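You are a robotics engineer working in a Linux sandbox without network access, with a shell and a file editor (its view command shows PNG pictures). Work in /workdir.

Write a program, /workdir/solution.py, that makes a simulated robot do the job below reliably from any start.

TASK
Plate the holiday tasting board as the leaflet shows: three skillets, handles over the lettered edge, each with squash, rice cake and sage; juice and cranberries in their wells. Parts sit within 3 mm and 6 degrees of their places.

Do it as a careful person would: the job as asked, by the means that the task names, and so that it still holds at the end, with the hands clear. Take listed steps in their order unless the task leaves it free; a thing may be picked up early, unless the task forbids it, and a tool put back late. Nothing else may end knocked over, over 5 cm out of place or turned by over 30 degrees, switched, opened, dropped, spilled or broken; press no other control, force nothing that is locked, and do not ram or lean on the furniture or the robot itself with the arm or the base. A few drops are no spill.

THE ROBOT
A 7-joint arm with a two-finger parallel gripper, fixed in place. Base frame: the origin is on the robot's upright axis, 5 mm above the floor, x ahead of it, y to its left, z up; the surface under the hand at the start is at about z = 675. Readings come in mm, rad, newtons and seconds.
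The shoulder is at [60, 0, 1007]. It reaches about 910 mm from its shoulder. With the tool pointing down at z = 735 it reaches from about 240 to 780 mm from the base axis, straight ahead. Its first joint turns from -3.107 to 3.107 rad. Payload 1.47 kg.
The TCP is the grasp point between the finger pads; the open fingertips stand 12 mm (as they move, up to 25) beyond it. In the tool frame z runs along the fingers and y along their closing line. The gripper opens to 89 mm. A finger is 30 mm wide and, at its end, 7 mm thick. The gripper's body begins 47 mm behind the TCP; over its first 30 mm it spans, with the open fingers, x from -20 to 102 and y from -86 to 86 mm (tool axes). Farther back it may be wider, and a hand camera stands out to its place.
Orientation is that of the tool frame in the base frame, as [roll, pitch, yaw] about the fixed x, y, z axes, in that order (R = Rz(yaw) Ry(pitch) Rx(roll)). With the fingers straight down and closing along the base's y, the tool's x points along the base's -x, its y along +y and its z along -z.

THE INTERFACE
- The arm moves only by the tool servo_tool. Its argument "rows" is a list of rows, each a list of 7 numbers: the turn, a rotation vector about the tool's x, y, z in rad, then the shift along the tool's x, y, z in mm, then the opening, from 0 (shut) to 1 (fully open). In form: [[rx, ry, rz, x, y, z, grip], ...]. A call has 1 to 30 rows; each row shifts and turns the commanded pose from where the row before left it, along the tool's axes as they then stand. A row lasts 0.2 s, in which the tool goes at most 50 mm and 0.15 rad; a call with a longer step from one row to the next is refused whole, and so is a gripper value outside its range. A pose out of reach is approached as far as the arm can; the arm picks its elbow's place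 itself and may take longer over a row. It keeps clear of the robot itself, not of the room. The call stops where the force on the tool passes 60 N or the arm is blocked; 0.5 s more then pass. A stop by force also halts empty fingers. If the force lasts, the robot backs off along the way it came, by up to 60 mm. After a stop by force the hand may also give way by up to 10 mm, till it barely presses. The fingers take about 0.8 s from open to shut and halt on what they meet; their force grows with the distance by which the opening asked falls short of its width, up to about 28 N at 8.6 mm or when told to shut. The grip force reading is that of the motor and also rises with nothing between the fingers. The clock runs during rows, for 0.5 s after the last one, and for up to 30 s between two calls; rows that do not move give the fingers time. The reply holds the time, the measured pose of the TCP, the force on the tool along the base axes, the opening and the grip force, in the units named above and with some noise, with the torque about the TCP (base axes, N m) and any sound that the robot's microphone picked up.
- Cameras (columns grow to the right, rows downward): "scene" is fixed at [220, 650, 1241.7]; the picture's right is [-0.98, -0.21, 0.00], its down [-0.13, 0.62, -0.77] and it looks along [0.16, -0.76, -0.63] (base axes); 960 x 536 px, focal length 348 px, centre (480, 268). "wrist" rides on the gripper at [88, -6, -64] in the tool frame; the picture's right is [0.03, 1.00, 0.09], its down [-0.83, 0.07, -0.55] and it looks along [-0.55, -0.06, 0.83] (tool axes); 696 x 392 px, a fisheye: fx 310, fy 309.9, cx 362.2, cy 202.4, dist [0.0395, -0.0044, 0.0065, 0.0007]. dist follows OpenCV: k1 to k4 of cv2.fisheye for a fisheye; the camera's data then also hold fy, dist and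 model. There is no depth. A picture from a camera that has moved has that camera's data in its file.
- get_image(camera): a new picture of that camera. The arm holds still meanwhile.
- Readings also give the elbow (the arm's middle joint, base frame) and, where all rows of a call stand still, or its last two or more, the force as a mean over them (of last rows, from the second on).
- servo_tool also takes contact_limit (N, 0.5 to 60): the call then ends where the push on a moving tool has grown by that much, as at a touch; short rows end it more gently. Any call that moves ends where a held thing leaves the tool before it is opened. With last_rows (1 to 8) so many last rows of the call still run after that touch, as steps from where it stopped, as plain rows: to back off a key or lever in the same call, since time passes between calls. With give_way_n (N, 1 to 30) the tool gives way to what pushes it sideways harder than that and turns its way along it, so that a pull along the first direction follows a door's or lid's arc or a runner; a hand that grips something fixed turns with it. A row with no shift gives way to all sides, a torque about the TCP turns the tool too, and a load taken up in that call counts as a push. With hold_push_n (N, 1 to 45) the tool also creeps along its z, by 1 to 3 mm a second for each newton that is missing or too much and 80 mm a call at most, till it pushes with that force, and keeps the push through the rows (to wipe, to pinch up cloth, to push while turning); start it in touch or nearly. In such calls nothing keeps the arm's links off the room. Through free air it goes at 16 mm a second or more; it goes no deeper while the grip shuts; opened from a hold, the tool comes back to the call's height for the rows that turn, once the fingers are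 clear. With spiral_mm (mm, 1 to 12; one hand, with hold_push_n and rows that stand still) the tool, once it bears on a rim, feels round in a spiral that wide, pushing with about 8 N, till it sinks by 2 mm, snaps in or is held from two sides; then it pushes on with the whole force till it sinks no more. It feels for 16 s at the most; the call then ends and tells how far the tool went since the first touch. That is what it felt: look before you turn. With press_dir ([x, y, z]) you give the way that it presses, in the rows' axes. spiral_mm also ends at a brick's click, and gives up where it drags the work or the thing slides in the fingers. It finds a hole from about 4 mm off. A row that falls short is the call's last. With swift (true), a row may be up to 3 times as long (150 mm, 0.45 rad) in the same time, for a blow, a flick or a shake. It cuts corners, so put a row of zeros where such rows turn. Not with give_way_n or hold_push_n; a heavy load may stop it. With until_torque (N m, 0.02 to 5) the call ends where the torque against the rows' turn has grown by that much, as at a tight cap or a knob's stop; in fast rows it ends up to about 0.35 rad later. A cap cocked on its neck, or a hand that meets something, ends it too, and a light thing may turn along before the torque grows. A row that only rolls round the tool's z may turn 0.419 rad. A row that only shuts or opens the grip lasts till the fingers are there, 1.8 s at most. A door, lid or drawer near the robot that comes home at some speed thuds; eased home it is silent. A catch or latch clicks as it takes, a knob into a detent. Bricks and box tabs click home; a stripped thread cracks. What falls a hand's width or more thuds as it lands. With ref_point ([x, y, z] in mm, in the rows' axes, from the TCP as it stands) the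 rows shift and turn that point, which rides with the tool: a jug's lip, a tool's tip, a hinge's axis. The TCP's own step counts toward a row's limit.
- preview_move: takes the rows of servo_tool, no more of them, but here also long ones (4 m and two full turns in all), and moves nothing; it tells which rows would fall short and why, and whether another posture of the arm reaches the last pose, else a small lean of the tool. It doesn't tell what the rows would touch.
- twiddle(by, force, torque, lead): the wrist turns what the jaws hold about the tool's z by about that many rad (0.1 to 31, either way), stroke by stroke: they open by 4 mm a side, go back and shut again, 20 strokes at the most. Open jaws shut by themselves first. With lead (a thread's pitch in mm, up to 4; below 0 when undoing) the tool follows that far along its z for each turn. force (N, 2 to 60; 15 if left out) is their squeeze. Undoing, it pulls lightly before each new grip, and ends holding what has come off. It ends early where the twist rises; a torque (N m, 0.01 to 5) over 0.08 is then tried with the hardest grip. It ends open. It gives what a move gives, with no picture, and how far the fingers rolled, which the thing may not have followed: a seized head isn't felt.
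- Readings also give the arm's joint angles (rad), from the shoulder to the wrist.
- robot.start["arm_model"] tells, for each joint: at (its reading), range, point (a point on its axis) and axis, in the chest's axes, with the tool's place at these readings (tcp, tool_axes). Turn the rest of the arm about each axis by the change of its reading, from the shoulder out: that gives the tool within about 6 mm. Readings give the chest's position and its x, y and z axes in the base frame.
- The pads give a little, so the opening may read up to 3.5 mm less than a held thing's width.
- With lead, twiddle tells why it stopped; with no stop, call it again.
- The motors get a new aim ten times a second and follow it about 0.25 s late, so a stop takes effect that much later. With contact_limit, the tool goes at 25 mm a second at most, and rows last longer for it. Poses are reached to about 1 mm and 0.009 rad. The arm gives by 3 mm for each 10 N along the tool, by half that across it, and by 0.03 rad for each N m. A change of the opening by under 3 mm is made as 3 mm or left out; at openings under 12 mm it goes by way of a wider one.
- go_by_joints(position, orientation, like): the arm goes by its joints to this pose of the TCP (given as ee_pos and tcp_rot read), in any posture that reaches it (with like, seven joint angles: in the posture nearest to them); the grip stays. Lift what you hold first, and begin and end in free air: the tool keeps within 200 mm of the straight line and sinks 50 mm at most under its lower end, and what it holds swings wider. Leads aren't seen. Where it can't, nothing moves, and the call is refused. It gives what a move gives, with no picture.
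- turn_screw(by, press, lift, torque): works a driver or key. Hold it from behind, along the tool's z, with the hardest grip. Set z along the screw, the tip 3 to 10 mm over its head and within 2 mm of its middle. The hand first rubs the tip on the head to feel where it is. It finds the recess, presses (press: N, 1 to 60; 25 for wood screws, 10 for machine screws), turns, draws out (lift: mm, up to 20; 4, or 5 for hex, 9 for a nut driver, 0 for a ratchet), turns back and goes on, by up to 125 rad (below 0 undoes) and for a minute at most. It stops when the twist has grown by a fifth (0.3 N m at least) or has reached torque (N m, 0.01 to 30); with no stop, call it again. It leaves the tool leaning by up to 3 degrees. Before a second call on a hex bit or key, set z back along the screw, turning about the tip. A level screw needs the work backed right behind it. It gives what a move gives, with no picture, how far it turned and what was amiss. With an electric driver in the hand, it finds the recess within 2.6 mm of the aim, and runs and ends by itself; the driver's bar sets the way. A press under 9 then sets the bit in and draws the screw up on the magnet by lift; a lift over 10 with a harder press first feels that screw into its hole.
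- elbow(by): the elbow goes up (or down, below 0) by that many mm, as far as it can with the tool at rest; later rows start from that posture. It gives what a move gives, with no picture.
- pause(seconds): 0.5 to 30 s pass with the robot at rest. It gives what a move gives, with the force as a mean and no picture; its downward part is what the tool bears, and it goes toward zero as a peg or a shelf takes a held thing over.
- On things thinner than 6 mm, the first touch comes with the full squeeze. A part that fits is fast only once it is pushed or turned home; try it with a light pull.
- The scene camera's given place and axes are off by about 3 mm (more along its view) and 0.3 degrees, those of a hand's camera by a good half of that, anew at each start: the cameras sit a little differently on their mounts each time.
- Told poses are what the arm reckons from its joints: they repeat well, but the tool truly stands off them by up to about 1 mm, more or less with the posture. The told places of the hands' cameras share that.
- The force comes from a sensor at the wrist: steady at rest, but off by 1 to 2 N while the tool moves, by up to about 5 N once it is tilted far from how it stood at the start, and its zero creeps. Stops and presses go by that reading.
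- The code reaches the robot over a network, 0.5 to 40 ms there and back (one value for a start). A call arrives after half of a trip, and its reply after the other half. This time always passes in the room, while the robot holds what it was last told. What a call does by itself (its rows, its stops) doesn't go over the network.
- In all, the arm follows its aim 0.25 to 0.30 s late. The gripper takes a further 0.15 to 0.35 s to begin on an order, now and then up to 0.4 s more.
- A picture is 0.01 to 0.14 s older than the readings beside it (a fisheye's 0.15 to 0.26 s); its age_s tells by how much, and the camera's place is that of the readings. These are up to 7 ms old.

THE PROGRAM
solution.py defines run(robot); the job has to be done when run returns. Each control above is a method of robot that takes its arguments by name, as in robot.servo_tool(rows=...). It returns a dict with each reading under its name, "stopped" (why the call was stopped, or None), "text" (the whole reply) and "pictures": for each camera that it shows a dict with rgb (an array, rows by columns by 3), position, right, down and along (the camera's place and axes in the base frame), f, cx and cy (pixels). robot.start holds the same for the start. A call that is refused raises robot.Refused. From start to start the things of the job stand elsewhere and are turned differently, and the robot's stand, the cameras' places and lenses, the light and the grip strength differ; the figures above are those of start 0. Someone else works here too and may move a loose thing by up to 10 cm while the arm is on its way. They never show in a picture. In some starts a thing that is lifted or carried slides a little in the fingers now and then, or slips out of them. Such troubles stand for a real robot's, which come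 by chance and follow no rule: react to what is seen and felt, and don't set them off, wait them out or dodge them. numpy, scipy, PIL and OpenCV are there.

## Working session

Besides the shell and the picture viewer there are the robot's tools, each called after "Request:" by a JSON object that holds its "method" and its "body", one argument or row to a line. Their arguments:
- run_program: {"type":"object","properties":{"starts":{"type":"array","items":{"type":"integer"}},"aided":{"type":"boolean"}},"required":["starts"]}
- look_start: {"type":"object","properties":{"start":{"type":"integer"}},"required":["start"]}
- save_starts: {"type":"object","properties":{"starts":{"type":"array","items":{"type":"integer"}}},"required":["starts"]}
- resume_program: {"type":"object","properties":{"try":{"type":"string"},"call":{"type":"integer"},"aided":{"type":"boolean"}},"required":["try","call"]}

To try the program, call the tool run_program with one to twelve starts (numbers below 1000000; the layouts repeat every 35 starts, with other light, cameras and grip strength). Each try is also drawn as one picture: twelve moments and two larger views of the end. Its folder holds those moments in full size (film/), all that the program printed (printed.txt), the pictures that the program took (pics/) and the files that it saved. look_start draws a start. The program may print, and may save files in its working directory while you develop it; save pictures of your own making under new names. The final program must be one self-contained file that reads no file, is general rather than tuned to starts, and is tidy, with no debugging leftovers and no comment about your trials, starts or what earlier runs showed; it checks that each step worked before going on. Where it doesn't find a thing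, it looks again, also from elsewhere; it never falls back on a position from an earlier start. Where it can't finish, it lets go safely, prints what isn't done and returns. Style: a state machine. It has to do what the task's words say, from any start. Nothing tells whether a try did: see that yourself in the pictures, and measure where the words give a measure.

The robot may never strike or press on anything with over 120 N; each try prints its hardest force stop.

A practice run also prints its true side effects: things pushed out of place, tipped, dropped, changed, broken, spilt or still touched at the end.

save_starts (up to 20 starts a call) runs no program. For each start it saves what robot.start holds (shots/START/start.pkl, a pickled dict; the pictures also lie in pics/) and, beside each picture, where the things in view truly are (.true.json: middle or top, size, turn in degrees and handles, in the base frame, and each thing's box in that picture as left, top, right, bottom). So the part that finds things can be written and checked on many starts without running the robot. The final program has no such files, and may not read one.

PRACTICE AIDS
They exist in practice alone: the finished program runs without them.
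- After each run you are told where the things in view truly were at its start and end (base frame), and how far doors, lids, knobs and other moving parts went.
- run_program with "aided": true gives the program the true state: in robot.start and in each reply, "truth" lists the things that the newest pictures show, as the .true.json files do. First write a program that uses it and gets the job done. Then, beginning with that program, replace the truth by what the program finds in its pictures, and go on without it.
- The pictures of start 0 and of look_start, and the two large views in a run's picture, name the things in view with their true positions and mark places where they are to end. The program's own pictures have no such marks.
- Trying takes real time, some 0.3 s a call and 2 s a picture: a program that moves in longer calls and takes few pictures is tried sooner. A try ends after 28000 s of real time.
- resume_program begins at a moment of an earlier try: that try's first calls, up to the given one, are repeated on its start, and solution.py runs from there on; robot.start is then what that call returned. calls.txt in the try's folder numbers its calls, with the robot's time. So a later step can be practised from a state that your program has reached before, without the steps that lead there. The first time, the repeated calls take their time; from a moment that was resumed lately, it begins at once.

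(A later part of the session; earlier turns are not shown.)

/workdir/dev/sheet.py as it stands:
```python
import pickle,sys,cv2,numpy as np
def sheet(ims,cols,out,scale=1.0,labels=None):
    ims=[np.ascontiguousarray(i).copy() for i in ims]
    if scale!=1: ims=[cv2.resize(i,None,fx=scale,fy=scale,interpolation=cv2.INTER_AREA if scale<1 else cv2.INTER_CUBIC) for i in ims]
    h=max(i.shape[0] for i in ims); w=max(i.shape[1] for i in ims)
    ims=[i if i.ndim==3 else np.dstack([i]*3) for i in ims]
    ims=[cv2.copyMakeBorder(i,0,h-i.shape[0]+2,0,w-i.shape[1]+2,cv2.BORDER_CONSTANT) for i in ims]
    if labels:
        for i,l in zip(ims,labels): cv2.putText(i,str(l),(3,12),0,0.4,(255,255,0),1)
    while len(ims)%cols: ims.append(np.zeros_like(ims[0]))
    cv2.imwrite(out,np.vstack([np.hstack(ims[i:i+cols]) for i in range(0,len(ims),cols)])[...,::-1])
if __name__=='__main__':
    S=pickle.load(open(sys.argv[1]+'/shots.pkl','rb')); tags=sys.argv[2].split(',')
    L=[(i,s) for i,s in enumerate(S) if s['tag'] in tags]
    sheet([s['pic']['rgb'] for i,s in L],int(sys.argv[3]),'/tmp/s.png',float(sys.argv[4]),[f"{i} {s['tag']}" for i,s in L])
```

```bash
cd /workdir && sed -n 301,600p src/e_job.py; cat dev/logwrap.py dev/x_drop.py build.sh
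```

```text
        return State.CHOOSE

    def find_board(self):
        """Measures anew where the board is: the mean of three views in a row that agree."""
        world, agreeing = self.world, 0
        for earlier_looks, turn in enumerate((-2, 0, 2, 1, -1, -2, 0, 2)):
            view = self.look_at(world.board.p, 330, azimuth(world.board.p) + turn)
            seen = measure_board(view, world, world.board.p, np.inf)
            agreeing = 0 if seen is None else agreeing + 1
            if agreeing:
                step = world.board.inverse() @ seen
                world.move_board(world.board @ upright(step.p / agreeing, step.yaw / agreeing), {})
            elif earlier_looks:
                world.move_board(find_moved_board(view, world) or world.board, {})
            if agreeing == 3:
                self.board_in_doubt, self.board_just_found = False, True
                return State.CHOOSE
        raise Setback("the board is not to be found")

    def look_at_well(self, part, yaw):
        """A view of a part at its well, brought into line with the board's edges round about."""
        world, well = self.world, part.kind.wells[part.well]
        for board_found_anew in (False, True):
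            view = self.look_at_part(part.kind, part.pose, yaw)
            seen = measure_board(view, world, part.pose.p, 140)
            known = world.well_shifts.get(well, 0.0)
            change = (seen or world.board) @ world.board.inverse() @ part.pose.p - part.pose.p - known
            if board_found_anew or seen is not None and norm(change) < 1.6:
                world.move_board(world.board, {**world.well_shifts, well: known + change / 2})
                view.pose = view.pose.shifted(-change / 2)
                return view
            self.find_board()

    # ---- handling a part

    def grasp(self):
        arm, part, hold, pick = self.arm, self.part, self.plan.hold, self.plan.pick
        arm.set_opening(hold.width + hold.gap)
        self.travel(approach(pick, 32), settle=2)
        if not self.still_there(part):
            raise Setback(f"the {part.kind.name} is not under the fingers")
        part.failed_grasps.append(pick)
        arm.move([pick], step=5, touch=4, settle=1)
        if norm(arm.pose.p - pick.p) > 2.5:
            raise Setback(f"the fingers met something on their way to the {part.kind.name}")
        miss = Pose((pick.inverse() @ arm.pose.p) * [1, 0, 1])
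        hold.tool, self.plan.put = hold.tool @ miss, self.plan.put @ miss
        arm.grip(hold.width - part.kind.pinch)
        if not arm.gripping or abs(arm.opening - hold.width) > 6:
            arm.set_opening(max(arm.opening, hold.width) + hold.gap)
            raise Setback(f"the fingers did not get hold of the {part.kind.name}")
        part.held, part.well, part.placed = True, None, False
        if not arm.move([approach(pick, 25)], step=12, settle=2):
            raise Setback(f"the {part.kind.name} was not lifted: {arm.stopped}")
        if hold.hinged and not self.stays_level():
            self.world.handles_slip = True
            arm.move([pick], step=3, touch=6)
            self.let_go(part.pose.p[2], None)
            raise Setback("the skillet does not stay level when held by its handle")
        part.failed_grasps.pop()
        return State.CARRY

    def still_there(self, part):
        """A last look from close by, unless a look from above has since overruled one here."""
        if part.missed_at is not None and apart(part.missed_at, part.pose) < 4:
            return True
        pose, share = measure_part(self.picture(), part.kind, self.world.scale, part.pose,
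                                   faintest=PLAIN_EDGE)
        there = share > 0.4 and apart(pose, part.pose) < max(4.0, part.kind.radius / 7)
        part.missed_at = None if there else part.pose
        return there

    def hold_as_seen(self):
        view = self.picture(of_held=True)
        return measure_held_skillet(view, self.world.scale, self.arm.pose, self.plan.hold.tool)

    def stays_level(self):
        """Once the handles are known to slip, they are a last resort, and some sag is put up with."""
        tool = self.hold_as_seen()
        return tool is not None and (self.world.handles_slip
                                     or (self.plan.hold.tool @ tool.inverse()).tilt < np.radians(4))

    def carry(self):
        """Takes the part over its place; a skillet, which can swing down, is watched on the way."""
        arm, part, plan, hold = self.arm, self.part, self.plan, self.plan.hold
        way = route(arm.aim, self.hover_pose(), self.carried_points(), self.world.obstacles(without=part),
                    margin=24.0 if hold.hinged else 14.0)
        watched, tool = hold.hinged and not part.dangles, hold.tool
        for leg in np.array_split(way, len(way) // 5 + 1 if watched else 1):
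            if not arm.move(list(leg), step=30, settle=2) or not arm.gripping:
                raise Setback(f"the {part.kind.name} did not get there: {arm.stopped}")
            if watched and (tool := self.hold_as_seen()) is None:
                part.dangles = self.world.handles_slip = True
                raise Setback("the skillet has swung down in the fingers")
        if plan.well is not None and not self.board_just_found:
            self.board_in_doubt = measure_board(self.picture(), self.world, plan.put.p, np.inf) is None
            if self.board_in_doubt:
                raise Setback("the board is not where it was")
        levelled = plan.put @ hold.tool.inverse() @ tool
        if watched and spare_reach(levelled) > 0:
            plan.put, hold.tool = levelled, tool
            arm.move([self.hover_pose()], step=12)
        return State.SET_DOWN

    def hover_pose(self):
        lowest = self.laying_down()[0] if self.part.dangles else self.plan.put
        return lowest.shifted((28 if self.part.kind is SKILLET else 24) * UP)

    def laying_down(self):
        """The tool's arc that rolls a dangling skillet over its far edge onto its foot."""
        put, tool = self.plan.put, self.plan.hold.tool
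        points, edge = part_points(self.world, SKILLET), self.world.scale * [0, 38, 10]
        swings = [swung(tool, angle) for angle in np.radians(np.arange(80, 0, -8))]
        steps = [(edge - swing @ edge) * [1, 1, 0] - (swing @ points)[:, 2].min() * UP for swing in swings]
        return [put.shifted(put.R @ tool.R.T @ step) for step in steps]

    def set_aside(self):
        """Plans a free place for the held part."""
        world, plan = self.world, self.plan
        puts = put_costs(plan.hold, targets(world, self.part, None), world.obstacles(without=self.part))
        plan.well = None
        _, plan.put = min(puts or [(0.0, plan.pick)],
                          key=lambda put: put[0] + 0.15 * abs(wrap(put[1].yaw - self.arm.pose.yaw)))
        return State.CARRY

    def set_down(self):
        part, plan = self.part, self.plan
        if part.dangles:
            self.arm.move(self.laying_down(), step=5, touch=15)
        height = self.lower(plan.put)
        depth = -part.kind.seat * self.world.tall - plan.hold.drop
        if plan.well is not None and not part.kind.food and height > depth / 2:
            self.feel_for_well(height, depth)
        elif height > 12:
            self.board_in_doubt |= plan.well is not None
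            raise Setback(f"something is in the way of the {part.kind.name}")
        if part.kind is FALLEN:
            part.kind, plan.hold.tool = BOTTLE, self.world.stood_up @ plan.hold.tool
        self.let_go((plan.put @ plan.hold.tool.inverse()).p[2] - plan.hold.drop, plan.well)
        return State.CHOOSE if plan.well is None else State.CHECK

    def let_go(self, height, well):
        arm, part, hold = self.arm, self.part, self.plan.hold
        rested = arm.pose @ hold.tool.inverse()
        arm.set_opening(arm.opening + hold.slack)
        part.pose = upright(rested.p, rested.yaw).at_height(height)
        part.held, part.dangles, part.well = False, False, well
        arm.move([approach(arm.aim, max(30.0, part.kind.height * self.world.tall + 35 - hold.tool.p[2]))],
                 step=12)

    def lower(self, put):
        """Lowers the held part till it touches; returns how far over put the tool then is."""
        arm, kind, hold = self.arm, self.part.kind, self.plan.hold
        step, touch = (0.8, 1.5) if kind.pinch < 5 else (1.5, 3.0)
        beyond = 0 if hold.drop and self.plan.well is not None else hold.drop + 4
        if arm.move([put.shifted(12 * UP)], step=5, touch=3, settle=1):
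            for attempt in range(4):
                if attempt:
                    arm.move([put.at_height(arm.pose.p[2] + 3)], settle=1)
                arm.move([put.shifted(-beyond * UP)], step=step, touch=touch)
                if apart(arm.pose, put) < 0.65:
                    break
        if not arm.gripping and arm.pose.p[2] - put.p[2] > 4:
            raise Setback(f"the {kind.name} is no longer in the fingers")
        return arm.pose.p[2] - put.p[2]

    def feel_for_well(self, first_height, depth):
        """The part touched early: it bears on the well's rim, or has slid down in the fingers."""
        arm, put = self.arm, self.plan.put

        def feel(offset):
            arm.move([arm.aim.at_height(put.p[2] + 22), put.shifted(offset + 22 * UP)], step=12)
            return self.lower(put.shifted(offset))

        pattern = [*2.2 * circle(4), *upright(0 * UP, np.pi / 4) @ (3.5 * circle(4)), *5.5 * circle(8)]
        offsets, heights = [0 * UP], [first_height]
        while pattern and len(offsets) < 20:
            dips = np.maximum(max(heights) - np.array(heights) - 0.8, 0)
            deepest = dips @ offsets / max(dips.sum(), 1e-6)
            offsets.append(deepest if norm(deepest - offsets).min() > 0.6 else pattern.pop(0))
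            heights.append(feel(offsets[-1]))
            seated = max(0.4 * depth, max(heights) - 0.6 * depth)
            best = np.argmin(heights)
            if heights[best] < seated <= heights[-1]:
                heights[best] = feel(offsets[best])
            if heights[best] < seated:
                return
        self.board_in_doubt = True
        raise Setback(f"the {self.part.kind.name} does not go into its well")

    def check(self):
        """Measures how the part sits; a touch on a skillet's floor tells whether it is right down."""
        world, part = self.world, self.part
        seated = True
        if part.kind is SKILLET:
            floor = world.place(SQUASH, part.well).p
            seated = abs((self.feel_height(floor, 30) or np.inf) - floor[2]) < 2
        seen = self.measure(self.look_at_well(part, self.arm.pose.yaw), part, 12)
        self.board_just_found = False
        if not seen:
            return State.SEARCH
        distance, angle = world.error(part)
        if part.tries < 4:
            part.placed = seated and distance < part.kind.tolerance and angle < ANGLE_TOLERANCE
        else:
            part.placed = seated and distance < LIMIT and angle < ANGLE_LIMIT
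        return State.CHOOSE

    def inspect(self):
        """Looks once more at every place, since a later step may have disturbed it."""
        world = self.world
        self.inspections += 1
        if self.inspections > 3 or not any(part.placed for part in world.parts):
            return State.DONE
        self.find_board()
        for layers in (STACK, [POT], [BOTTLE]):
            for well in range(len(layers[0].wells)):
                parts = [world.at_well(kind, well) for kind in layers if world.is_filled(kind, well)]
                if not parts:
                    continue
                self.part = parts[-1]
                view = self.look_at_well(self.part, azimuth(self.part.pose.p))
                if not self.measure(view, self.part, 12):
                    return State.SEARCH
                for part in parts:
                    pose, share = measure_part(view, part.kind, world.scale, part.pose, stacked=True)
                    if share > 0.55:
                        part.pose = pose
                    distance, angle = world.error(part)
                    part.placed = distance < LIMIT and angle < ANGLE_LIMIT
                if not all(part.placed for part in parts):
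                    return State.CHOOSE
        return State.DONE

    # ---- when a step fails, and at the end

    def recover(self):
        arm, part = self.arm, self.part
        self.setbacks += 1 if self.world.parts else MOST_SETBACKS / 4
        lost = self.holding and not arm.gripping
        if lost:
            fallen = arm.pose @ self.plan.hold.tool.inverse()
            part.held = part.dangles = False
            part.pose = upright(fallen.p, fallen.yaw).at_height(self.world.ground(part.kind))
            arm.set_opening(self.plan.hold.width + self.plan.hold.slack)
        self.rise()
        if not self.world.parts:
            return State.SURVEY
        return State.SEARCH if lost else State.SET_ASIDE if self.holding else State.CHOOSE

    def rise(self):
        lift = self.world.table + (110 if self.holding else 170) - self.arm.aim.p[2]
        self.arm.move([self.arm.aim.shifted(np.clip(lift, 10, 60) * UP)], step=12)

    def finish(self):
        arm, world = self.arm, self.world
        if self.holding:
            arm.move([arm.aim.at_height(world.table)], step=3, touch=3)
            arm.set_opening(arm.opening + 10)
            self.part.held = False
            self.rise()
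        try:
            self.travel(self.rest_pose(azimuth(arm.pose.p)))
        except (Setback, self.robot.Refused) as setback:
            print(f"The hand is not at its rest: {setback}")
        undone = [f"{kind.name} {well + 1}" for kind in KINDS for well in range(len(kind.wells))
                  if not world.is_filled(kind, well)]
        print("Not done: " + ", ".join(undone) if undone else "The board is plated.")


def run(robot):
    Job(robot).run()


# ---- dev logging
import pickle, traceback, time
np.set_printoptions(precision=1,suppress=True,linewidth=200)
NAMES={SKILLET:'skillet',SQUASH:'squash',RICE:'rice',SAGE:'sage',BOTTLE:'bottle',POT:'pot',FALLEN:'bottle'}
SHOTS=[]; LOG=[]
def log(*a): LOG.append(' '.join(('%.2f'%x if isinstance(x,(float,np.floating)) else str(x)) for x in a))
def spy(name,show):
    f=globals()[name]
    def g(*a,**k):
        r=f(*a,**k); log('   ',name,*show(r,*a)); return r
    globals()[name]=g
spy('find_table',lambda r,*a:[r]); spy('find_board',lambda r,*a:[r[0],r[1].p,np.degrees(r[1].yaw),r[2]*320])
spy('calibrate',lambda r,*a:[len(a[0]),r[0].p,np.degrees(r[0].yaw),r[1]*320,r[2].p,Rotation.from_matrix(r[2].R).as_rotvec()*1e3,r[3]])
spy('measure_tall',lambda r,*a:[r and r*86]); spy('find_leaflet',lambda r,*a:[r[0].p,np.degrees(r[0].yaw),r[1]])
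spy('find_stray',lambda r,*a:[r and (r[0].name,r[1].p,round(np.degrees(r[1].yaw)))]); spy('measure_held_skillet',lambda r,*a:[r and np.degrees((a[3]@r.inverse()).tilt),r and (a[3]@r.inverse()).p]); spy('find_moved_board',lambda r,*a:[r and r.p,r and np.degrees(r.yaw)])
_fo=fit_outline
def fit_outline(*a,**k):
    global LASTFIT; LASTFIT=_fo(*a,**k); return LASTFIT
spy('measure_board',lambda r,*a:[r and r@a[1].board.inverse()@a[2]-a[2],LASTFIT[1]])
_mp=measure_part
def measure_part(v,k,s,p,*a,**kw):
    r=_mp(v,k,s,p,*a,**kw)
    if SHOTS and SHOTS[-1]['tag']=='grasp': log('    there',r[1],r[0].p-p.p)
    return r
class Counted:
    def __init__(s,robot): s.r=robot; s.n=0; s.start=robot.start; s.Refused=robot.Refused; s.truth=robot.start.get('truth'); s.last=None
    def __getattr__(s,name):
        f=getattr(s.r,name)
        def g(**k):
            s.n+=1; o=f(**k); s.last=o
            if o.get('truth'): s.truth=o['truth']
            if name=='go_by_joints': log('    go_by_joints',np.array(o['joint angles']))
            if name=='preview_move' and 'row' in str(o.get('would fall short','')): log('    preview',o['text'][:200].replace('\n',' '))
            if o.get('stopped'): log('    stop',s.n,o['stopped'][:70],np.array(o['ee_pos']),np.array(o['ft_force']))
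            return o
        return g
class DevJob(Job):
    def true(s,kind,pose):
        L=[t for t in s.robot.truth or [] if NAMES[kind] in t['name']]
        if not L: return ['-']
        def tp(t):
            P=upright([*t['centre'][:2],t['foot_top_z'][0]+(0.8 if kind is SAGE else 0)],np.radians(t['yaw']))
            return P@Pose([0,21.8*s.world.wide,0]) if kind is SKILLET else P
        t=min(L,key=lambda t:norm(tp(t).p-pose.p)); q=tp(t)
        return [q.p-pose.p,round(np.degrees(wrap(q.yaw-pose.yaw,kind.period))) if kind.period else '','tilt',t['tilt']]
    def picture(s,**k):
        v=Job.picture(s,**k); w=s.world; P=lambda q:None if q is None else (q.p,q.R)
        SHOTS.append(dict(tag=s.tag,call=s.robot.n,pic=s.robot.last['pictures']['wrist'],truth=s.robot.truth,p=s.arm.pose.p,R=s.arm.pose.R,opening=s.arm.opening,kind=s.part and s.part.kind.name,
            part=s.part and w.parts.index(s.part),mount=P(s.mount),hold=s.holding and P(s.plan.hold.tool),
            world=dict(table=w.table,board=P(w.board),leaflet=P(w.leaflet),leaflet_width=w.leaflet_width,wide=w.wide,tall=w.tall,parts=[(q.kind.name,P(q.pose),q.well,q.placed,q.held) for q in w.parts])))
        return v
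def wrap_state(name):
    def g(s):
        s.tag=name; log(name.upper(),'call',s.robot.n,'shot',len(SHOTS),s.part.kind.name if s.part and name!='choose' else '')
        try: r=getattr(Job,name)(s)
        except Exception as e: log('  !!',repr(e)[:200]); raise
        p=s.part; a=s.arm
        if name=='take_stock':
            for q in s.world.parts: log('   ',q.kind.name,q.pose.p,*s.true(q.kind,q.pose))
        if name=='look' and r is State.GRASP: log('    seen',p.pose.p,'true',*s.true(p.kind,p.pose),'r',round(span(s.plan.pick.p)),'cost',s.plan.cost,tool_angles(s.plan.pick),tool_angles(s.plan.put),s.plan.well)
        if name=='grasp': log('    width',s.plan.hold.width,a.opening,'ask',a.asked_opening,'N',a.squeeze)
        if name=='carry': log('    inhand',*s.true(p.kind,a.pose@s.plan.hold.tool.inverse()),a.opening,a.squeeze)
        if name=='check' and p.well is not None: e=s.world.error(p); log('    RESULT',p.kind.name,p.placed,e[0],np.degrees(e[1]),p.pose.p-s.world.place(p.kind,p.well).p,'true',*s.true(p.kind,s.world.place(p.kind,p.well)))
        if name=='inspect':
            for q in s.world.parts:
                if q.well is not None: e=s.world.error(q); log('    FINAL',q.kind.name,q.placed,e[0],np.degrees(e[1]),'true',*s.true(q.kind,s.world.place(q.kind,q.well)))
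        return r
    setattr(DevJob,name,g)
for st in State:
    if st is not State.DONE: wrap_state(st.name.lower())
def _fh(s,spot,m):
    h=Job.feel_height(s,spot,m); log('    felt',h and h-spot[2]); return h
DevJob.feel_height=_fh
def _lower(s,put):
    h=Job.lower(s,put); log('    lower',s.arm.pose.p-put.p,s.arm.squeeze); return h
DevJob.lower=_lower
_so=Arm.set_opening
def _so2(s,o):
    _so(s,o)
    if s.squeeze>0.3: log('    grip',o,s.opening,s.squeeze)
Arm.set_opening=_so2
def run(robot):
    t=time.process_time(); job=DevJob(Counted(robot))
    try: job.run()
    except Exception: print(traceback.format_exc()[-900:])
    finally:
        log('cpu',time.process_time()-t); open('log.txt','w').write('\n'.join(LOG)+'\n'); pickle.dump(SHOTS,open('shots.pkl','wb'))

# ---- practice experiment: let things fall at a random point of the carry
import random
_mv=Arm.move; CUR={}
def _carry(s):
    p=s.part; CUR['drop']=None
    if 'rng' not in CUR: CUR['rng']=random.Random(int(s.world.board.p[0]*1000)); CUR['done']=set()
    if p not in CUR['done'] and CUR['rng'].random()<DROP_RATE.get(p.kind.name,0.3): CUR['drop']=CUR['rng'].random()
    CUR['done'].add(p)
    return _carry0(s)
_carry0=DevJob.carry; DevJob.carry=_carry
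def _move(s,way,step=48.0,settle=0,touch=None):
    if CUR.get('drop') is None: return _mv(s,way,step,settle,touch)
    poses=s.divide(way,step)[:29]; k=int(CUR['drop']*len(poses)); CUR['drop']=None
    poses=(poses+poses[-1:]*3)[:k+3][:30]; rows=s.rows(poses)
    for r in rows[k:]: r[6]=min(1.0,(s.opening+10)/89)
    s.read(s.robot.servo_tool(rows=rows)); s.aim=poses[-1]; s.read(s.robot.pause(seconds=0.5)); s.set_opening(s.asked_opening); s.read(s.robot.pause(seconds=0.5))
    s.stopped='the held thing left the tool'; log('    DROP at',k,'of',len(way),s.pose.p); return False
Arm.move=_move
def _search(s):
    r=_search0(s); log('    AFTER',s.part.kind.name,s.part.pose.p,'true',*s.true(s.part.kind,s.part.pose),'others tilted',[(t['name'],t['tilt']) for t in s.robot.truth or [] if t['tilt']>5]); return r
_search0=DevJob.search; DevJob.search=_search
DROP_RATE={}
_print=print
def print(*a):
    if 'left the tool' not in a[0] and 'SEARCH' not in a[0]: _print(*a)
#!/bin/bash
cd /workdir
if [ "$1" = dev ]; then cat src/*.py dev/logwrap.py $2 > solution.py; else cat src/*.py > solution.py; fi
python -c "import solution" && wc -l solution.py; rm -rf __pycache__
```

```bash
cd /workdir && cat src/c_vision.py
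```

```text
# ------------------------------------------------------------------------------------ seeing
# A colour is (light, red, yellow): the logs of the brightness, of red / green and of green / blue.

CHANNEL_WEIGHTS = np.float32([1.0, 3.0, 1.5])
ANY_CHANGE, LIGHTER, LESS_BLUE = np.array([[0, 0, 0], [1, 0, 0], [-1, 1 / 3, 2 / 3]])
FAINT_EDGE, PLAIN_EDGE = 0.025, 0.12  # changes of colour in a mm
FIELD_OF_VIEW = np.radians(61)


class View:
    """One picture of the hand's camera; hidden lists the point sets that stand in its way."""

    def __init__(self, picture, mount, hidden):
        axes = np.column_stack([picture["right"], picture["down"], picture["along"]])
        self.told = Pose(picture["position"], Rotation.from_matrix(axes).as_matrix())
        self.pose = self.told @ mount
        self.focal = np.float32([picture["f"], picture["fy"]])
        self.centre = np.float32([picture["cx"], picture["cy"]])
        self.lens = np.float32([*picture["dist"][::-1], 1.0])
        r, g, b = cv2.split(np.log(blur(picture["rgb"], 0.7) + 8))
        self.colour = cv2.merge([(r + g + b) / 3, r - g, g - b])
        self.clear = np.zeros_like(r)
        rim = np.sin(FIELD_OF_VIEW) * circle(48) + np.cos(FIELD_OF_VIEW) * UP
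        for points, value in [(self.pose @ rim, 1.0)] + [(points, 0.0) for points in hidden]:
            cv2.fillConvexPoly(self.clear, cv2.convexHull(np.int32(self.project(points))), value)
        self.clear = cv2.erode(self.clear, np.ones((9, 9)))

    def project(self, points):
        ray = np.float32(points - self.pose.p) @ np.float32(self.pose.R)
        aside = np.hypot(ray[..., 0], ray[..., 1]) + 1e-6
        angle = np.minimum(np.arctan2(aside, ray[..., 2]), 1.3)
        stretch = angle * np.polyval(self.lens, angle ** 2) / aside
        return self.centre + self.focal * ray[..., :2] * stretch[..., None]

    def sample(self, points, *layers):
        """What the layers hold where a table of points shows in the picture."""
        pixels = self.project(points)
        return [cv2.remap(layer, pixels, None, cv2.INTER_LINEAR) for layer in layers]

    def shows(self, points):
        return self.sample(points[None], self.clear)[0][0] > 0.99

    @cached_property
    def grain(self):
        detail = blur(self.colour[..., 0], 1.0) - blur(self.colour[..., 0], 4.0)
        return self.clear * detail / np.sqrt(blur(detail ** 2, 6.0) + 0.01 ** 2)


def blur(image, sigma):
    return cv2.GaussianBlur(np.float32(image), (0, 0), sigma)


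def square(centre, half, step):
    line = np.arange(-half, half + step / 2, step)
    return centre + grid(line, line, [0]).reshape(len(line), len(line), 3)


@dataclass
class Outline:
    """Points on a thing's edges, with level normals that point outward."""
    points: np.ndarray
    normals: np.ndarray
    changes: np.ndarray  # how the colour changes on the way out

    def __add__(self, other):
        return Outline(np.vstack([self.points, other.points]), np.vstack([self.normals, other.normals]),
                       np.vstack([self.changes, other.changes]))

    def at(self, pose):
        return Outline(pose @ self.points, self.normals @ pose.R.T, self.changes)


def ring_outline(centre, radius, count=60, change=ANY_CHANGE):
    return Outline(centre + radius * circle(count), circle(count), np.tile(change, (count, 1)))


def line_outline(corners, z, spacing):
    """Along corners that run anticlockwise round the thing."""
    corners = np.array(corners, float)
    run = np.r_[0, np.cumsum(norm(np.diff(corners, axis=0)))]
    stops = np.linspace(0, run[-1], round(run[-1] / spacing) + 1)
    points = np.column_stack([np.interp(stops, run, axis) for axis in corners.T] + [0 * stops + z])
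    normals = np.cross(np.gradient(points, axis=0), UP)
    return Outline(points, normals / norm(normals)[:, None], np.zeros_like(points))


def tongue_outline(half_widths, yaw, z, spacing):
    """A leaf or handle that points along yaw, from its half-widths at some distances."""
    corners = [(d, -w) for d, w in half_widths] + list(half_widths[-2::-1])
    return line_outline(corners, z, spacing).at(upright([0, 0, 0], yaw))


def scaled(outlines, scale):
    whole = sum(outlines[1:], outlines[0])
    return Outline(whole.points * scale, whole.normals, whole.changes)


def board_outline(wide):
    outlines = [ring_outline([x, y, 0], r, round(2 * r), LIGHTER) for x, y, r in WELLS]
    x, y = BOARD_HALF
    for side in (1, -1):
        outlines.append(line_outline(side * np.array([(15 - x, -y), (x - 15, -y)]), 0, 5))
        outlines.append(line_outline(side * np.array([(x, 15 - y), (x, y - 15)]), 0, 5))
    return scaled(outlines, wide)


def part_outline(kind, scale, eye=1e6 * UP, change=ANY_CHANGE):
    """The edges that a part shows to an eye at this place of the part's own frame."""
    if kind is SAGE:
        return scaled([tongue_outline(length * np.array(SAGE_LEAF), i * np.pi / 2, SAGE_LEAF_HEIGHT, 1.5)
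                       for i, length in enumerate(2 * SAGE_LEAF_LENGTHS)], scale)
    if kind is FALLEN:
        side = [((z - kind.radius) * scale[2], r * scale[0]) for r, z in
                [(0, 0), *BOTTLE.profile, (0, BOTTLE.height)]]
        return tongue_outline(side, 0.0, BOTTLE.radius * scale[0], 2.5)
    radii, heights = np.array(kind.profile[-2:] if kind is BOTTLE else kind.profile).T
    eye, normals = eye / scale, circle(60)
    widest = ((radii - (normals @ eye)[:, None]) / (eye[2] - heights)).argmax(axis=1)
    points = radii[widest, None] * normals + heights[widest, None] * UP
    outlines = [Outline(points, normals, np.tile(change, (len(points), 1)))]
    if kind is SKILLET:
        outlines.append(tongue_outline(SKILLET_HANDLE, -np.pi / 2, 20.5, 2.0))
    if kind is POT:
        outlines.append(ring_outline(kind.height * UP, POT_WINDOW))
    return scaled(outlines, scale)


class Patch:
    """A level square of the workplace, as the views together show it from above.

    Edges are kept as complex numbers with twice the angle of their normals, so that light-dark
    and dark-light count alike; a clear edge has a length near 1.
    """

    def __init__(self, views, centre, half, step):
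        self.step = step
        self.points = square(centre, half, step)
        size = len(self.points)
        self.colour = np.zeros((size, size, 3), np.float32)
        self.edges = np.zeros((size, size), np.complex64)
        weights = np.full((size, size), 1e-9, np.float32)
        for view in views:
            reach = 1.6 * (view.pose.p[2] - centre[2])
            low, high = (np.clip(self.cell(view.pose.p + d), 0, size) for d in (-reach, reach))
            window = np.s_[low[1]:high[1], low[0]:high[0]]
            if min(high - low) < 5:
                continue
            colour, clear = view.sample(self.points[window], view.colour, view.clear)
            sight = view.pose.p - self.points[window]
            weight = cv2.erode(np.floor(clear + 0.01), np.ones((7, 7))) * np.float32(
                (sight[..., 2] / norm(sight)) ** 4 * (300 / norm(sight)) ** 2)
            along_y, along_x = np.gradient(blur(colour, 0.8) * CHANNEL_WEIGHTS, axis=(0, 1))
            slopes = (along_x + 1j * along_y) ** 2
            self.edges[window] += weight * slopes.sum(axis=2) / (np.abs(slopes).sum(axis=2) + 0.05 ** 2)
            self.colour[window] += weight[..., None] * colour
            weights[window] += weight
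        self.colour /= weights[..., None]
        self.edges /= weights
        self.seen = weights > 1e-3

    def cell(self, points):
        """Column and row."""
        return np.rint((points[..., :2] - self.points[0, 0, :2]) / self.step).astype(int)

    def lookup(self, layer, points):
        cells = np.clip(self.cell(points), 0, len(layer) - 1)
        return layer[cells[..., 1], cells[..., 0]]

    def response(self, outline):
        """For each cell: how well the edges follow the outline when it is centred there."""
        half = int(norm(outline.points[:, :2]).max() / self.step) + 3
        kernel = np.zeros((2 * half + 1, 2 * half + 1), np.complex64)
        column, row = np.rint(outline.points[:, :2] / self.step).astype(int).T + half
        np.add.at(kernel, (row, column), (outline.normals @ [1, 1j, 0]) ** 2 / len(row))
        return sum(cv2.filter2D(np.float32(part(self.edges)), -1, np.float32(part(kernel)),
                                borderType=cv2.BORDER_CONSTANT) for part in (np.real, np.imag))

    def peaks(self, response, least, count):
        tops = (response > least) & (response == ndimage.maximum_filter(response, int(20 / self.step)))
        return self.points[tops][np.argsort(-response[tops])[:count]]

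    def best_match(self, outline, centres, yaws):
        """The score and pose, out of these centres and yaws, at which the outline fits best."""
        best = (-1.0, None)
        for yaw in yaws:
            turned = outline.at(upright([0, 0, 0], yaw))
            edges = self.lookup(self.edges, centres[:, None] + turned.points)
            scores = (edges * (turned.normals @ [1, -1j, 0]) ** 2).real.mean(axis=1)
            if scores.max() > best[0]:
                best = (scores.max(), upright(centres[scores.argmax()], yaw))
        return best


def trace(view, outline, reach, faintest=FAINT_EDGE):
    """Looks across the outline for the true edge: which points have one, and the rays to them."""
    offsets = np.arange(-reach - 2, reach + 2.01, 0.125)
    lines = outline.points[:, None] + offsets[:, None] * outline.normals[:, None]
    colour, clear = view.sample(lines, view.colour, view.clear)
    slopes = ndimage.gaussian_filter(colour, (0.8, 4, 0), order=(0, 1, 0)) / 0.125
    strength = np.where(outline.changes.any(axis=1, keepdims=True),
                        (slopes * outline.changes[:, None]).sum(axis=2), norm(slopes * CHANNEL_WEIGHTS))
    tops = (strength == ndimage.maximum_filter1d(strength, 5)) & (np.abs(offsets) <= reach)
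    strength = tops * strength * (1 - 0.5 * (offsets / reach) ** 2)
    found = (clear.min(axis=1) > 0.99) & (strength.max(axis=1) > faintest)
    return found, view.pose.inverse() @ lines[found, strength.argmax(axis=1)[found]]


def misfit(camera, outline, found, rays):
    """How far outside the outline the traced rays pass."""
    points, rays = outline.points[found], rays @ camera.R.T
    hits = camera.p + rays * ((points - camera.p)[:, 2] / rays[:, 2])[:, None]
    return ((hits - points) * outline.normals[found]).sum(axis=1)


def fit_outline(view, outline, pose, *, reach=3.5, uneven=0.0, faintest=FAINT_EDGE, fewest=40,
                true_size=False, turn=partial(upright, 0 * UP)):
    """Shifts and turns the pose till the outline lies on the view's edges.

    Returns the pose, and the share of the outline's visible points, counted as fewest at least,
    that then lie on an edge.
    """
    def moved(x):
        return pose @ Pose([x[0], x[1], 0]) @ turn(x[2] / 50)

    def misfits(x):
        return misfit(view.pose, outline.at(moved(x)), *traced) - (0 if true_size else x[3])

    x = np.zeros(4)
    for within in (reach, 2.0, 1.5):
        traced = trace(view, outline.at(moved(x)), max(within, 1.5 + uneven), faintest)
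        x = least_squares(lambda x: np.r_[misfits(x), [0.1, 0.1, 0.1, 1.0] * x], x,
                          loss="cauchy", f_scale=within / 4 + 1.5 * uneven).x
    visible = view.shows(moved(x) @ outline.points).sum()
    return moved(x), (np.abs(misfits(x)) < 0.7 + 0.6 * uneven).sum() / max(visible, fewest)


def pair_sum(layers):
    """The sum of the products of each layer with each other one."""
    return (np.sum(layers, axis=0) ** 2 - np.square(layers).sum(axis=0)).sum()


def find_table(views):
    """The height of the table's top: there the views agree best on the wood's grain."""
    points = square(np.mean([view.pose.p for view in views], axis=0), 480, 8)

    def agreement(depth):
        return pair_sum([view.sample(points - depth * UP, view.grain) for view in views])

    return points[0, 0, 2] - max(np.arange(230, 600, 2.0), key=agreement)


def find_board(views, near, half, wides):
    """The best match for the board's wells and edges: score, pose and width factor."""
    patch = Patch(views, near, half, 2.0)
    rims = [patch.response(ring_outline(0 * UP, wide * radius))
            for wide in wides[::3] for radius in (SKILLET_WELLS[0][2], SKILLET.radius)]
    centres = patch.peaks(np.max(rims, axis=0), -1.0, 14)
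    matches = []
    for wide in wides:
        for x, y, _ in SKILLET_WELLS:
            from_well = Pose([-x * wide, -y * wide, 0])
            score, pose = patch.best_match(board_outline(wide).at(from_well), centres,
                                           np.radians(np.arange(0, 360, 1.5)))
            matches.append((score, pose @ from_well, wide))
    return max(matches, key=lambda match: match[0])


def bare_board_outline(view, world, centre, radius):
    """The board's edges round a point that stand out in this view and are not behind parts."""
    bare = np.ones_like(view.clear)
    for part in world.parts:
        if not part.held:
            for shape in part_shapes(world, part.kind):
                pixels = view.project(part.pose @ (shape * [1.2, 1.2, 1.05]))
                cv2.fillConvexPoly(bare, cv2.convexHull(np.int32(pixels)), 0.0)
    outline = board_outline(world.wide)
    edges = outline.at(world.board)
    side_shows = ((view.pose.p - edges.points) * edges.normals).sum(axis=1) > 0
    kept = ((view.sample(edges.points[None], 1 - bare)[0][0] < 0.5)
            & (norm(edges.points - centre) < radius) & (outline.changes.any(axis=1) | ~side_shows))
    return Outline(outline.points[kept], outline.normals[kept], outline.changes[kept])


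def measure_board(view, world, point, radius):
    """The board's pose by its edges round this point; None if it is seen not to be there."""
    outline = bare_board_outline(view, world, point, radius)
    if view.shows(world.board @ outline.points).sum() < 15:
        return world.board
    frame = Pose(point, world.board.R)
    from_frame = frame.inverse() @ world.board
    seen, share = fit_outline(view, outline.at(from_frame), frame, reach=2.0, fewest=15, true_size=True)
    return seen @ from_frame if share > 0.45 and apart(seen, frame) < 3 else None


def find_moved_board(view, world):
    """The board's pose, if the view shows it within a hand's width of where it was."""
    patch = Patch([view], world.board.p, 360, 2.0)
    pose, outline = world.board, bare_board_outline(view, world, world.board.p, np.inf)
    for half, step, turns in ((132, 3.0, np.arange(-60, 61, 1.5)), (4, 1.0, np.arange(-2, 2.1, 0.5))):
        score, pose = patch.best_match(outline, square(pose.p, half, step).reshape(-1, 3),
                                       pose.yaw + np.radians(turns))
    return fit_outline(view, outline, pose)[0] if score > 0.35 else None


def calibrate(views, board, wide, height_known):
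    """Fits the board's pose and size, and how the camera sits on its mount, to the board's edges.

    Also returns the median misfit in the view that fits worst.
    """
    unit = board_outline(1.0)
    stiffness = np.r_[0, 0, 1e3 * height_known, 0, 0, np.full(6, 0.1), 1, 1]

    def unpack(x):
        return (upright(board.p + x[:3] * [1, 1, not height_known], board.yaw + x[3] / 150),
                wide + x[4] / 150, Pose(x[5:8], Rotation.from_rotvec(x[8:11] / 500).as_matrix()))

    def misfits(x):
        pose, size, mount = unpack(x)
        outline = scaled([unit], size).at(pose)
        growth = np.where(unit.changes.any(axis=1), x[11], x[12])
        return [misfit(view.told @ mount, outline, found, rays) - growth[found]
                for view, (found, rays) in zip(views, traces)]

    x = np.zeros(13)
    for reach in (8.0, 5.0, 3.0, 2.0, 1.5):
        pose, size, _ = unpack(x)
        traces = [trace(view, scaled([unit], size).at(pose), reach) for view in views]
        x = least_squares(lambda x: np.concatenate(misfits(x) + [stiffness * x]), x,
                          loss="cauchy", f_scale=reach / 5).x
        for view in views:
            view.pose = view.told @ unpack(x)[2]
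    return (*unpack(x), max(np.median(np.abs(np.r_[values, 9.0])) for values in misfits(x)))


def whiteness(colour):
    return colour @ np.float32([1, -3, -3])


def paper_edges(views, centre):
    """Lines beyond this point with wood before them and white behind: (score, pose, length)."""
    patch = Patch(views, centre + 5 * UP, 560, 4.0)
    white = np.where(patch.seen, whiteness(patch.colour), np.nan)
    points = square(0 * UP, 500, 4.0)[:, 140:235]
    matches = []
    for yaw in azimuth(centre) + np.radians(np.arange(-75, 76, 1.5)):
        turned = upright(centre, yaw) @ points
        values = patch.lookup(white, turned)
        steps = np.nan_to_num(np.tanh(np.maximum(values[:, 4:] - values[:, :-4], 0) / 0.5))
        for cells in range(86, 124, 3):
            kernel = np.r_[-np.ones(12), np.ones(cells), -np.ones(12)] / cells
            scores = ndimage.correlate1d(steps, kernel, axis=0, mode="constant")
            best, rows = scores.max(axis=0), scores.argmax(axis=0)
            matches += [(best[column], upright(turned[rows[column], column + 2], yaw), 4.0 * cells)
                        for column in np.flatnonzero(best == ndimage.maximum_filter1d(best, 21))]
    return sorted(matches, key=lambda match: -match[0])


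def find_leaflet(views, world):
    """Its pose and width: over its lower edge the views agree on what the sloping face shows."""
    face = grid(np.linspace(0.05, 0.7, 40), np.linspace(-0.47, 0.47, 90), [0]).reshape(90, 40, 3)
    face = face @ [[LEAFLET_DEPTH, 0, LEAFLET_HEIGHT], [0, 1, 0], [0, 0, 0]]

    def agreement(points):
        grain, clear = zip(*[view.sample(points, view.grain, view.clear) for view in views])
        return pair_sum(grain) / (pair_sum(clear) + 500)

    matches = []
    for score, pose, width in paper_edges(views, world.board.at_height(world.table).p):
        if len(matches) < 10 and all(abs((other.inverse() @ pose.p)[0]) > 25
                                     or abs(wrap(other.yaw - pose.yaw)) > 0.3 for _, other, _ in matches):
            score += max(agreement(pose @ (width * face - [nearer, 0, 0])) for nearer in (0, 3, 6, 9))
            matches.append((score, pose, width))
    return max(matches, key=lambda match: match[0])[1:]


def looks_like(kind, patch, pose, scale):
    """Whether the colours at this pose, and round it, are those of such a part."""
    def colours(points):
        return patch.lookup(patch.colour, pose @ (scale[2 if kind is FALLEN else 0] * points))

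    if kind is FALLEN:
        cap, juice = (np.median(colours([x, 0, 0] + 3 * circle(8)), axis=0) for x in (37, 12))
        return cap[1] < -0.1 and juice[1] > 0.15 and juice[2] > 0.35
    if kind is SAGE:
        inside = np.vstack([radius * circle(4) for radius in (10, 12, 14, 16)])
    elif kind is POT:
        inside = (POT_WINDOW + kind.radius) / 2 * circle(24)
    else:
        inside = np.vstack([share * kind.profile[-1][0] * circle(16) for share in (0.4, 0.6, 0.8)])
    colour = np.median(colours(inside), axis=0)
    _, red, yellow = colour
    contrast = colour - colours((kind.radius + 7) * circle(32))
    if kind is SKILLET:
        return abs(red) < 0.18 and yellow < 0.16 and np.percentile(contrast[:, 0], 35) < -0.2
    if kind is SQUASH:
        return red > 0.15 and yellow > 0.25 and np.median(contrast @ [0, 1, 1]) > 0.25
    if kind is RICE:
        return 0.0 < red < 0.38 and 0.1 < yellow < 0.8 and np.median(norm(contrast * CHANNEL_WEIGHTS)) > 0.15
    if kind is SAGE:
        return -0.3 < red < 0.08 and yellow > 0.04 and np.median(contrast @ [0, -2, 1]) > 0.1
    if kind is POT:
        return red < 0.25 and yellow < 0.3 and np.median(whiteness(contrast)) > 0.2
    return red < -0.08 and yellow > 0.1 and np.median(contrast[:, 1]) < -0.2


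def find_parts(views, kind, scale, foot, half, step, sure=np.inf):
    """Parts of this kind that stand near the point foot and as high: (score, pose), best first.

    An outline whose score is over sure counts whatever its colours, which glare can wash out.
    """
    outline = part_outline(kind, scale)
    face = outline.points[:, 2].mean()
    patch = Patch(views, foot + face * UP, half, step)
    if kind in (SAGE, FALLEN):
        shapes = [outline.at(upright(0 * UP, yaw)) for yaw in np.arange(0, kind.period, 0.15)]
    else:
        shapes = [ring_outline(0 * UP, kind.radius * scale[0]) if kind is SKILLET else outline]
    yaws = np.arange(0, kind.period or 0.01, np.radians(2))
    found = []
    for point in patch.peaks(np.max([patch.response(shape) for shape in shapes], axis=0), 0.4, 60):
        score, pose = patch.best_match(outline, square(point, step, step).reshape(-1, 3), yaws)
        if span(pose.p) < FARTHEST and (score > sure or looks_like(kind, patch, pose, scale)):
            found.append((score, pose.at_height(foot[2])))
    return sorted(found, key=lambda match: -match[0])


def measure_part(view, kind, scale, pose, stacked=False, faintest=FAINT_EDGE):
    """The exact pose of a part that is roughly at this one, and how well its outline fits."""
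    fits, slanting = [], apart(view.pose, pose) > (view.pose.p - pose.p)[2]
    for turn in (0, np.pi / 2) if kind is SAGE else (0,):
        guess = pose @ upright(0 * UP, turn)
        outline = part_outline(kind, scale, guess.inverse() @ view.pose.p,
                               LESS_BLUE if stacked and kind is RICE else ANY_CHANGE)
        fits.append(fit_outline(view, outline, guess, uneven=1.0 * (slanting or kind in (SQUASH, RICE)),
                                faintest=faintest))
    return max(fits, key=lambda fit: fit[1])


def triangulate(views, kind, scale, pose):
    """The pose of a part whose height is only roughly known: where the views' sights of it cross."""
    face = part_outline(kind, scale).points[:, 2].mean() * UP
    pull, total = 1e-3 * np.eye(3), 1e-3 * (pose.p + face)
    for view in views:
        if apart(view.pose, pose) < 1.3 * (view.pose.p - pose.p - face)[2]:
            seen, share = measure_part(view, kind, scale, pose)
            sight = seen.p + face - view.pose.p
            across = (np.eye(3) - np.outer(sight, sight) / (sight @ sight)) * (share > 0.55)
            pull, total = pull + across, total + across @ view.pose.p
    return Pose(np.linalg.solve(pull, total) - face, pose.R)


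def measure_tall(views, board, wide):
    """The height factor of the things, from how far the bottles' caps stand over the board."""
    def bottles(tall):
        return tall, find_parts(views, BOTTLE, np.array([wide, wide, tall]),
                                board.p - BOARD_THICKNESS * tall * UP, 760, 2.0)[:3]

    tall, found = max((bottles(tall) for tall in np.arange(0.84, 1.2, 0.04)),
                      key=lambda option: sum(score for score, _ in option[1]) - abs(option[0] - 1) / 1e3)
    scale = np.array([wide, wide, tall])
    rises = [triangulate(views, BOTTLE, scale, triangulate(views, BOTTLE, scale, pose)).p[2] - pose.p[2]
             for _, pose in found]
    return tall + np.median(rises or [0.0]) / (BOTTLE.height - 6 - BOARD_THICKNESS)


def find_stray(views, world, part, half):
    """The kind and pose in which a lost part is seen, on the table or on top of anything."""
    matches = []
    for kind in (BOTTLE, FALLEN) if part.kind in (BOTTLE, FALLEN) else (part.kind,):
        others = [other.pose for other in world.parts
                  if other is not part and (other.kind is kind or other.well is None)]
        seats = [world.place(k, 0).p[2] for k in (STACK[1:] if kind.food else [kind]) if k.wells]
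        for height in [world.table + 1.5, world.board.p[2]] + seats:
            for score, pose in find_parts(views, kind, world.scale, part.pose.at_height(height).p, half, 2.0):
                support = world.support(kind, pose.p)
                score -= 0.3 * (abs(support - height) > 5) + apart(pose, part.pose) / 4000
                if score > 0.5 and all(apart(pose, other) > 25 for other in others):
                    matches.append((score, kind, pose.at_height(support)))
    return max(matches, key=lambda match: match[0])[1:] if matches else None


def swung(skillet_tool, angle):
    """How a skillet moves, in its own frame, when it swings down by this angle in the fingers."""
    pads = skillet_tool @ [-10, 0, tip_length(18) - 6]
    axis = np.cross(pads, UP)
    return Pose(pads, Rotation.from_rotvec(angle * axis / norm(axis)).as_matrix()) @ Pose(-pads)


def measure_held_skillet(view, scale, hand, tool):
    """The tool's true pose in the frame of a skillet that may have slid or sagged; None if unseen."""
    pose = hand @ tool.inverse()
    outline = part_outline(SKILLET, scale, pose.inverse() @ view.pose.p)
    fits = [fit_outline(view, outline, pose @ swung(tool, angle), faintest=PLAIN_EDGE,
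                        true_size=True, turn=partial(swung, tool))
            for angle in np.radians([0, 4, 8, 12, 16])]
    pose, share = max(fits, key=lambda fit: fit[1])
    return pose.inverse() @ hand if share > 0.45 else None
```

```bash
cd /workdir && head -60 runs/026_start54/log.txt | cut -c1-220; cat runs/026_start54/printed.txt; ls runs/026_start54; cat dev/show.py dev/rep.py
```

```text
SURVEY call 0 shot 0 
    go_by_joints [ 0.5 -0.2  0.   2.2  0.   1.  -0. ]
    find_table 726.49
    find_board 0.68 [448.1  39.5 746.5] -93.00 352.00
CALIBRATE call 22 shot 7 
    calibrate 5 [447.7  36.  747.3] -93.60 349.58 [2.9 1.1 0.3] [-0.3  1.6  2.3] 0.28
    stop 41 stopped in row 22: the force on the tool changed by as much as was ask [468.7 -17.3 773.2] [-0.4 -0.1  0.2]
    stop 43 stopped in row 7: the force on the tool changed by as much as was aske [467.8 -17.2 773.4] [-0.6 -0.1  1.4]
    felt 0.82
    calibrate 5 [447.6  36.  748.1] -93.60 349.46 [ 2.9  1.3 -0.4] [-0.2  1.5  2.4] 0.27
TAKE_STOCK call 44 shot 12 
    measure_tall 88.37
    find_leaflet [618.4  73.1 725.5] -3.69 464.00
    measure_tall 86.82
    find_leaflet [618.6  77.1 725.9] -3.69 464.00
    stop 82 stopped in row 10: the arm was blocked (arm near the robot's body); th [-176.3  458.8  955.2] [-2.2 -2.3  0.3]
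  !! Setback("the hand did not get there: stopped in row 10: the arm was blocked (arm near the robot's body); the commanded pose is now the measured one")
CHOOSE call 83 shot 24 
LOOK call 83 shot 24 skillet
    seen [ 238.  -348.2  725.9] true [-1.2  0.1  0.1] 0 tilt 0 r 356 cost 0.52 [-1.1  0.1 -0. ] [-0.5  0.1  0. ] 0
GRASP call 88 shot 25 skillet
    there 0.91 [-0.7 -0.3  0. ]
    grip 5.89 18.80 27.50
    measure_held_skillet 0.56 [0.4 0.8 0.7]
    width 18.89 18.80 ask 5.89 N 27.80
CARRY call 97 shot 27 skillet
    measure_held_skillet 0.46 [-0.1  0.7  0.6]
    measure_held_skillet 0.15 [0.3 0.7 0.2]
    measure_held_skillet 0.15 [0.7 1.  0.2]
    measure_held_skillet 0.05 [ 0.2  0.6 -0.1]
    measure_board [-0.3 -0.8  0. ] 0.81
    inhand [-1.3  0.1 -1.1] 0 tilt 1 18.80 28.00
SET_DOWN call 107 shot 32 skillet
    stop 109 stopped in row 11: the force on the tool changed by as much as was ask [357.1 153.2 775.8] [ 0.3 -0.2 -2.9]
    stop 111 stopped in row 5: the force on the tool changed by as much as was aske [357.2 153.4 775.7] [ 0.3  0.1 -2.5]
    stop 113 stopped in row 5: the force on the tool changed by as much as was aske [357.1 153.2 775.6] [ 0.  -0.3 -2.5]
    stop 115 stopped in row 5: the force on the tool changed by as much as was aske [356.3 153.2 775.6] [ 0.   0.  -2.5]
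    lower [-0.3 -0.4  0.2] 27.90
CHECK call 117 shot 32 skillet
    stop 121 stopped in row 22: the force on the tool changed by as much as was ask [424.6 149.2 769.2] [-0.2  0.1  0.8]
    stop 123 stopped in row 7: the force on the tool changed by as much as was aske [424.4 149.  769.1] [ 0.1 -0.4  0.5]
    felt -0.26
    measure_board [ 0.7 -0.   0. ] 0.95
    RESULT skillet True 0.22 0.31 [-0.2 -0.1  0. ] true [-0.7  0.2 -0. ] 0 tilt 0
CHOOSE call 128 shot 33 
LOOK call 128 shot 33 skillet
    seen [ 585.6 -294.8  725.9] true [-0.3 -0.5  0.1] 0 tilt 0 r 658 cost 1.15 [-2.6  0.   0. ] [-0.2  0.   0. ] 1
GRASP call 132 shot 34 skillet
    there 0.86 [-0.3 -0.4  0. ]
    grip 5.89 18.80 27.80
    measure_held_skillet 1.38 [ 0.   0.5 -1.8]
    width 18.89 18.80 ask 5.89 N 27.00
CARRY call 141 shot 36 skillet
    measure_held_skillet 3.49 [ 0.1 -0.  -4.6]
    measure_held_skillet 4.43 [ 0.  -0.4 -5.8]
    measure_held_skillet 5.28 [-0.2 -0.5 -6.9]
    measure_held_skillet 5.70 [ 0.2 -0.5 -7.5]
    measure_held_skillet 5.56 [ 0.4 -0.5 -7.4]
    measure_board [-0.1 -0.6  0. ] 0.94
    inhand [-1.2  0.3 -0.5] 0 tilt 0 18.80 28.00
TAKE_STOCK: the hand did not get there: stopped in row 10: the arm was blocked (arm near the robot's body); the commanded pose is now the measured one
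Not done: juice bottle 3
calls.txt
film
film.png
log.txt
pics
printed.txt
shots.pkl
solution.py
import pickle,sys
sys.path.insert(0,'/workdir/dev')
from sheet import sheet
# usage: show.py run:shot,shot run:shot ... [cols scale]
ims=[];lab=[];A=[a for a in sys.argv[1:] if ':' in a];B=[a for a in sys.argv[1:] if ':' not in a]
for a in A:
    r,ix=a.split(':'); S=pickle.load(open(f'/workdir/runs/{r}/shots.pkl','rb'))
    for i in map(int,ix.split(',')): ims.append(S[i]['pic']['rgb']); lab.append(f"{r} {i} {S[i]['tag']} {S[i].get('kind')}")
sheet(ims,int(B[0]) if B else 3,'/tmp/s.png',float(B[1]) if B else 0.7,lab)
"""rep.py run... : true final errors (from the truth logged in an aided dev run) and a digest of the log"""
from lib import *
import re,os
for pat in sys.argv[1:]:
  for d in sorted(glob.glob(f'/workdir/runs/{pat}*')):
    run=os.path.basename(d); S=load(run); L=open(d+'/log.txt').read().split('\n')
    T=S[-1]['truth']; out=[]
    if T:
        b=[t for t in T if 'board' in t['name']][0]; W,_=state(S[-1]); wide=b['size'][0]/320
        B=upright([*b['centre'][:2],0],W.board.yaw); out.append('board %s'%(B.p-W.board.p)[:2].round(1)); P={}
        for k in KINDS:
            ps=[truepose(k,t,wide) for t in T if NAMES[k] in t['name']]; e=[]
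            for w,(x,y,_) in enumerate(k.wells):
                if not ps: continue
                g=B@Pose([x*wide,y*wide,0]); q=P[k,w]=min(ps,key=lambda q:apart(q,g))
                e.append('%.1f'%apart(q,g)+('/%.1f'%apart(q,P[STACK[STACK.index(k)-1],w]) if k.food else '')+(' %d°'%abs(np.degrees(wrap(q.yaw-g.yaw,k.period))) if k.period and abs(wrap(q.yaw-g.yaw,k.period))>0.035 else ''))
            if e: out.append(k.name[:4]+' '+' '.join(e))
    print(run,' | '.join(out))
    kind='';mx={};redo=[];low=0
    for l in L:
        w=l.split()
        if l.startswith('GRASP'): kind=w[5]
        if w[:1]==['grip'] and kind not in('skillet','juice'): mx[kind]=max(mx.get(kind,0),float(w[3]))
        if w[:1] in(['RESULT'],['FINAL']) and 'False' in l: redo.append(w[0][0]+':'+w[1]+' '+w[w.index('False')+1])
    print('   maxN',mx,'redo',redo,'lowers',sum(l.startswith('    lower') for l in L),'grasps',sum(l.startswith('GRASP') for l in L),'boardFalse',sum('measure_board None' in l for l in L),'felt',[l.split()[1] for l in L if l.startswith('    felt')][1:],'sag',max([float(l.split()[1]) for l in L if 'measure_held' in l and 'None' not in l] or [0]),L[-2])
```

```bash
cd /workdir && cat dev/lib.py; cat dev/ed.py; ls shots | wc -l; ls shots | tr '\n' ' '
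```

```text
import pickle,sys,time,glob
sys.path.insert(0,'/workdir/dev')
from sheet import sheet
for f in sorted(glob.glob('/workdir/src/*.py')): exec(compile(open(f).read(),f,'exec'))
np.set_printoptions(precision=2,suppress=True,linewidth=200)
NAMES={SKILLET:'skillet',SQUASH:'squash',RICE:'rice',SAGE:'sage',BOTTLE:'bottle',POT:'pot'}
def load(run):
    return pickle.load(open(f'/workdir/runs/{run}/shots.pkl','rb'))
def mkview(s,mount=Pose()):
    T=Pose(s['p'],s['R']); return View(s['pic'],mount,[T@h for h in hand_shapes(s['opening'])])
def truepose(k,t,wide):
    P=upright([*t['centre'][:2],t['foot_top_z'][0]+(0.8 if k is SAGE else 0)],np.radians(t['yaw']))
    return P@Pose([0,21.8*wide,0]) if k is SKILLET else P
def torgb(c):
    l,r,y=np.moveaxis(c,-1,0); g=l-(r-y)/3
    return np.clip(np.exp(np.stack([g+r,g,g-y],-1))-8,0,255).astype(np.uint8)
def state(s):
    """world and view of a logged shot"""
    w=s['world']; W=World(); P=lambda q:None if q is None else Pose(*q); K={k.name:k for k in KINDS+[FALLEN]}
    W.__dict__.update(w,board=P(w['board']),leaflet=P(w['leaflet']),parts=[Part(K[n],P(p),well,placed,held) for n,p,well,placed,held in w['parts']])
    return W,mkview(s,P(s['mount']))
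def sweeps(sel=slice(None)):
    import os
    for f in sorted(glob.glob('/tmp/sw/*.pkl'))[sel]:
        sw,first=pickle.load(open(f,'rb')); W,_=state(first)
        yield os.path.basename(f)[:-4],W,[mkview(s,Pose(*first['mount'])) for s in sw],max((s['truth'] or [] for s in sw),key=len)
def edit(p,*pairs):
    p='/workdir/'+p; s=open(p).read()
    for a,b in pairs:
        if isinstance(a,tuple):
            i=s.index(a[0]); j=len(s) if a[1] is None else s.index(a[1],i); s=s[:i]+b+s[j:]
        else:
            assert s.count(a)==1,(p,a,s.count(a)); s=s.replace(a,b)
    open(p,'w').write(s)
25
0 1 10 11 12 13 14 15 16 17 18 19 2 20 21 22 23 24 3 4 5 6 7 8 9 
```

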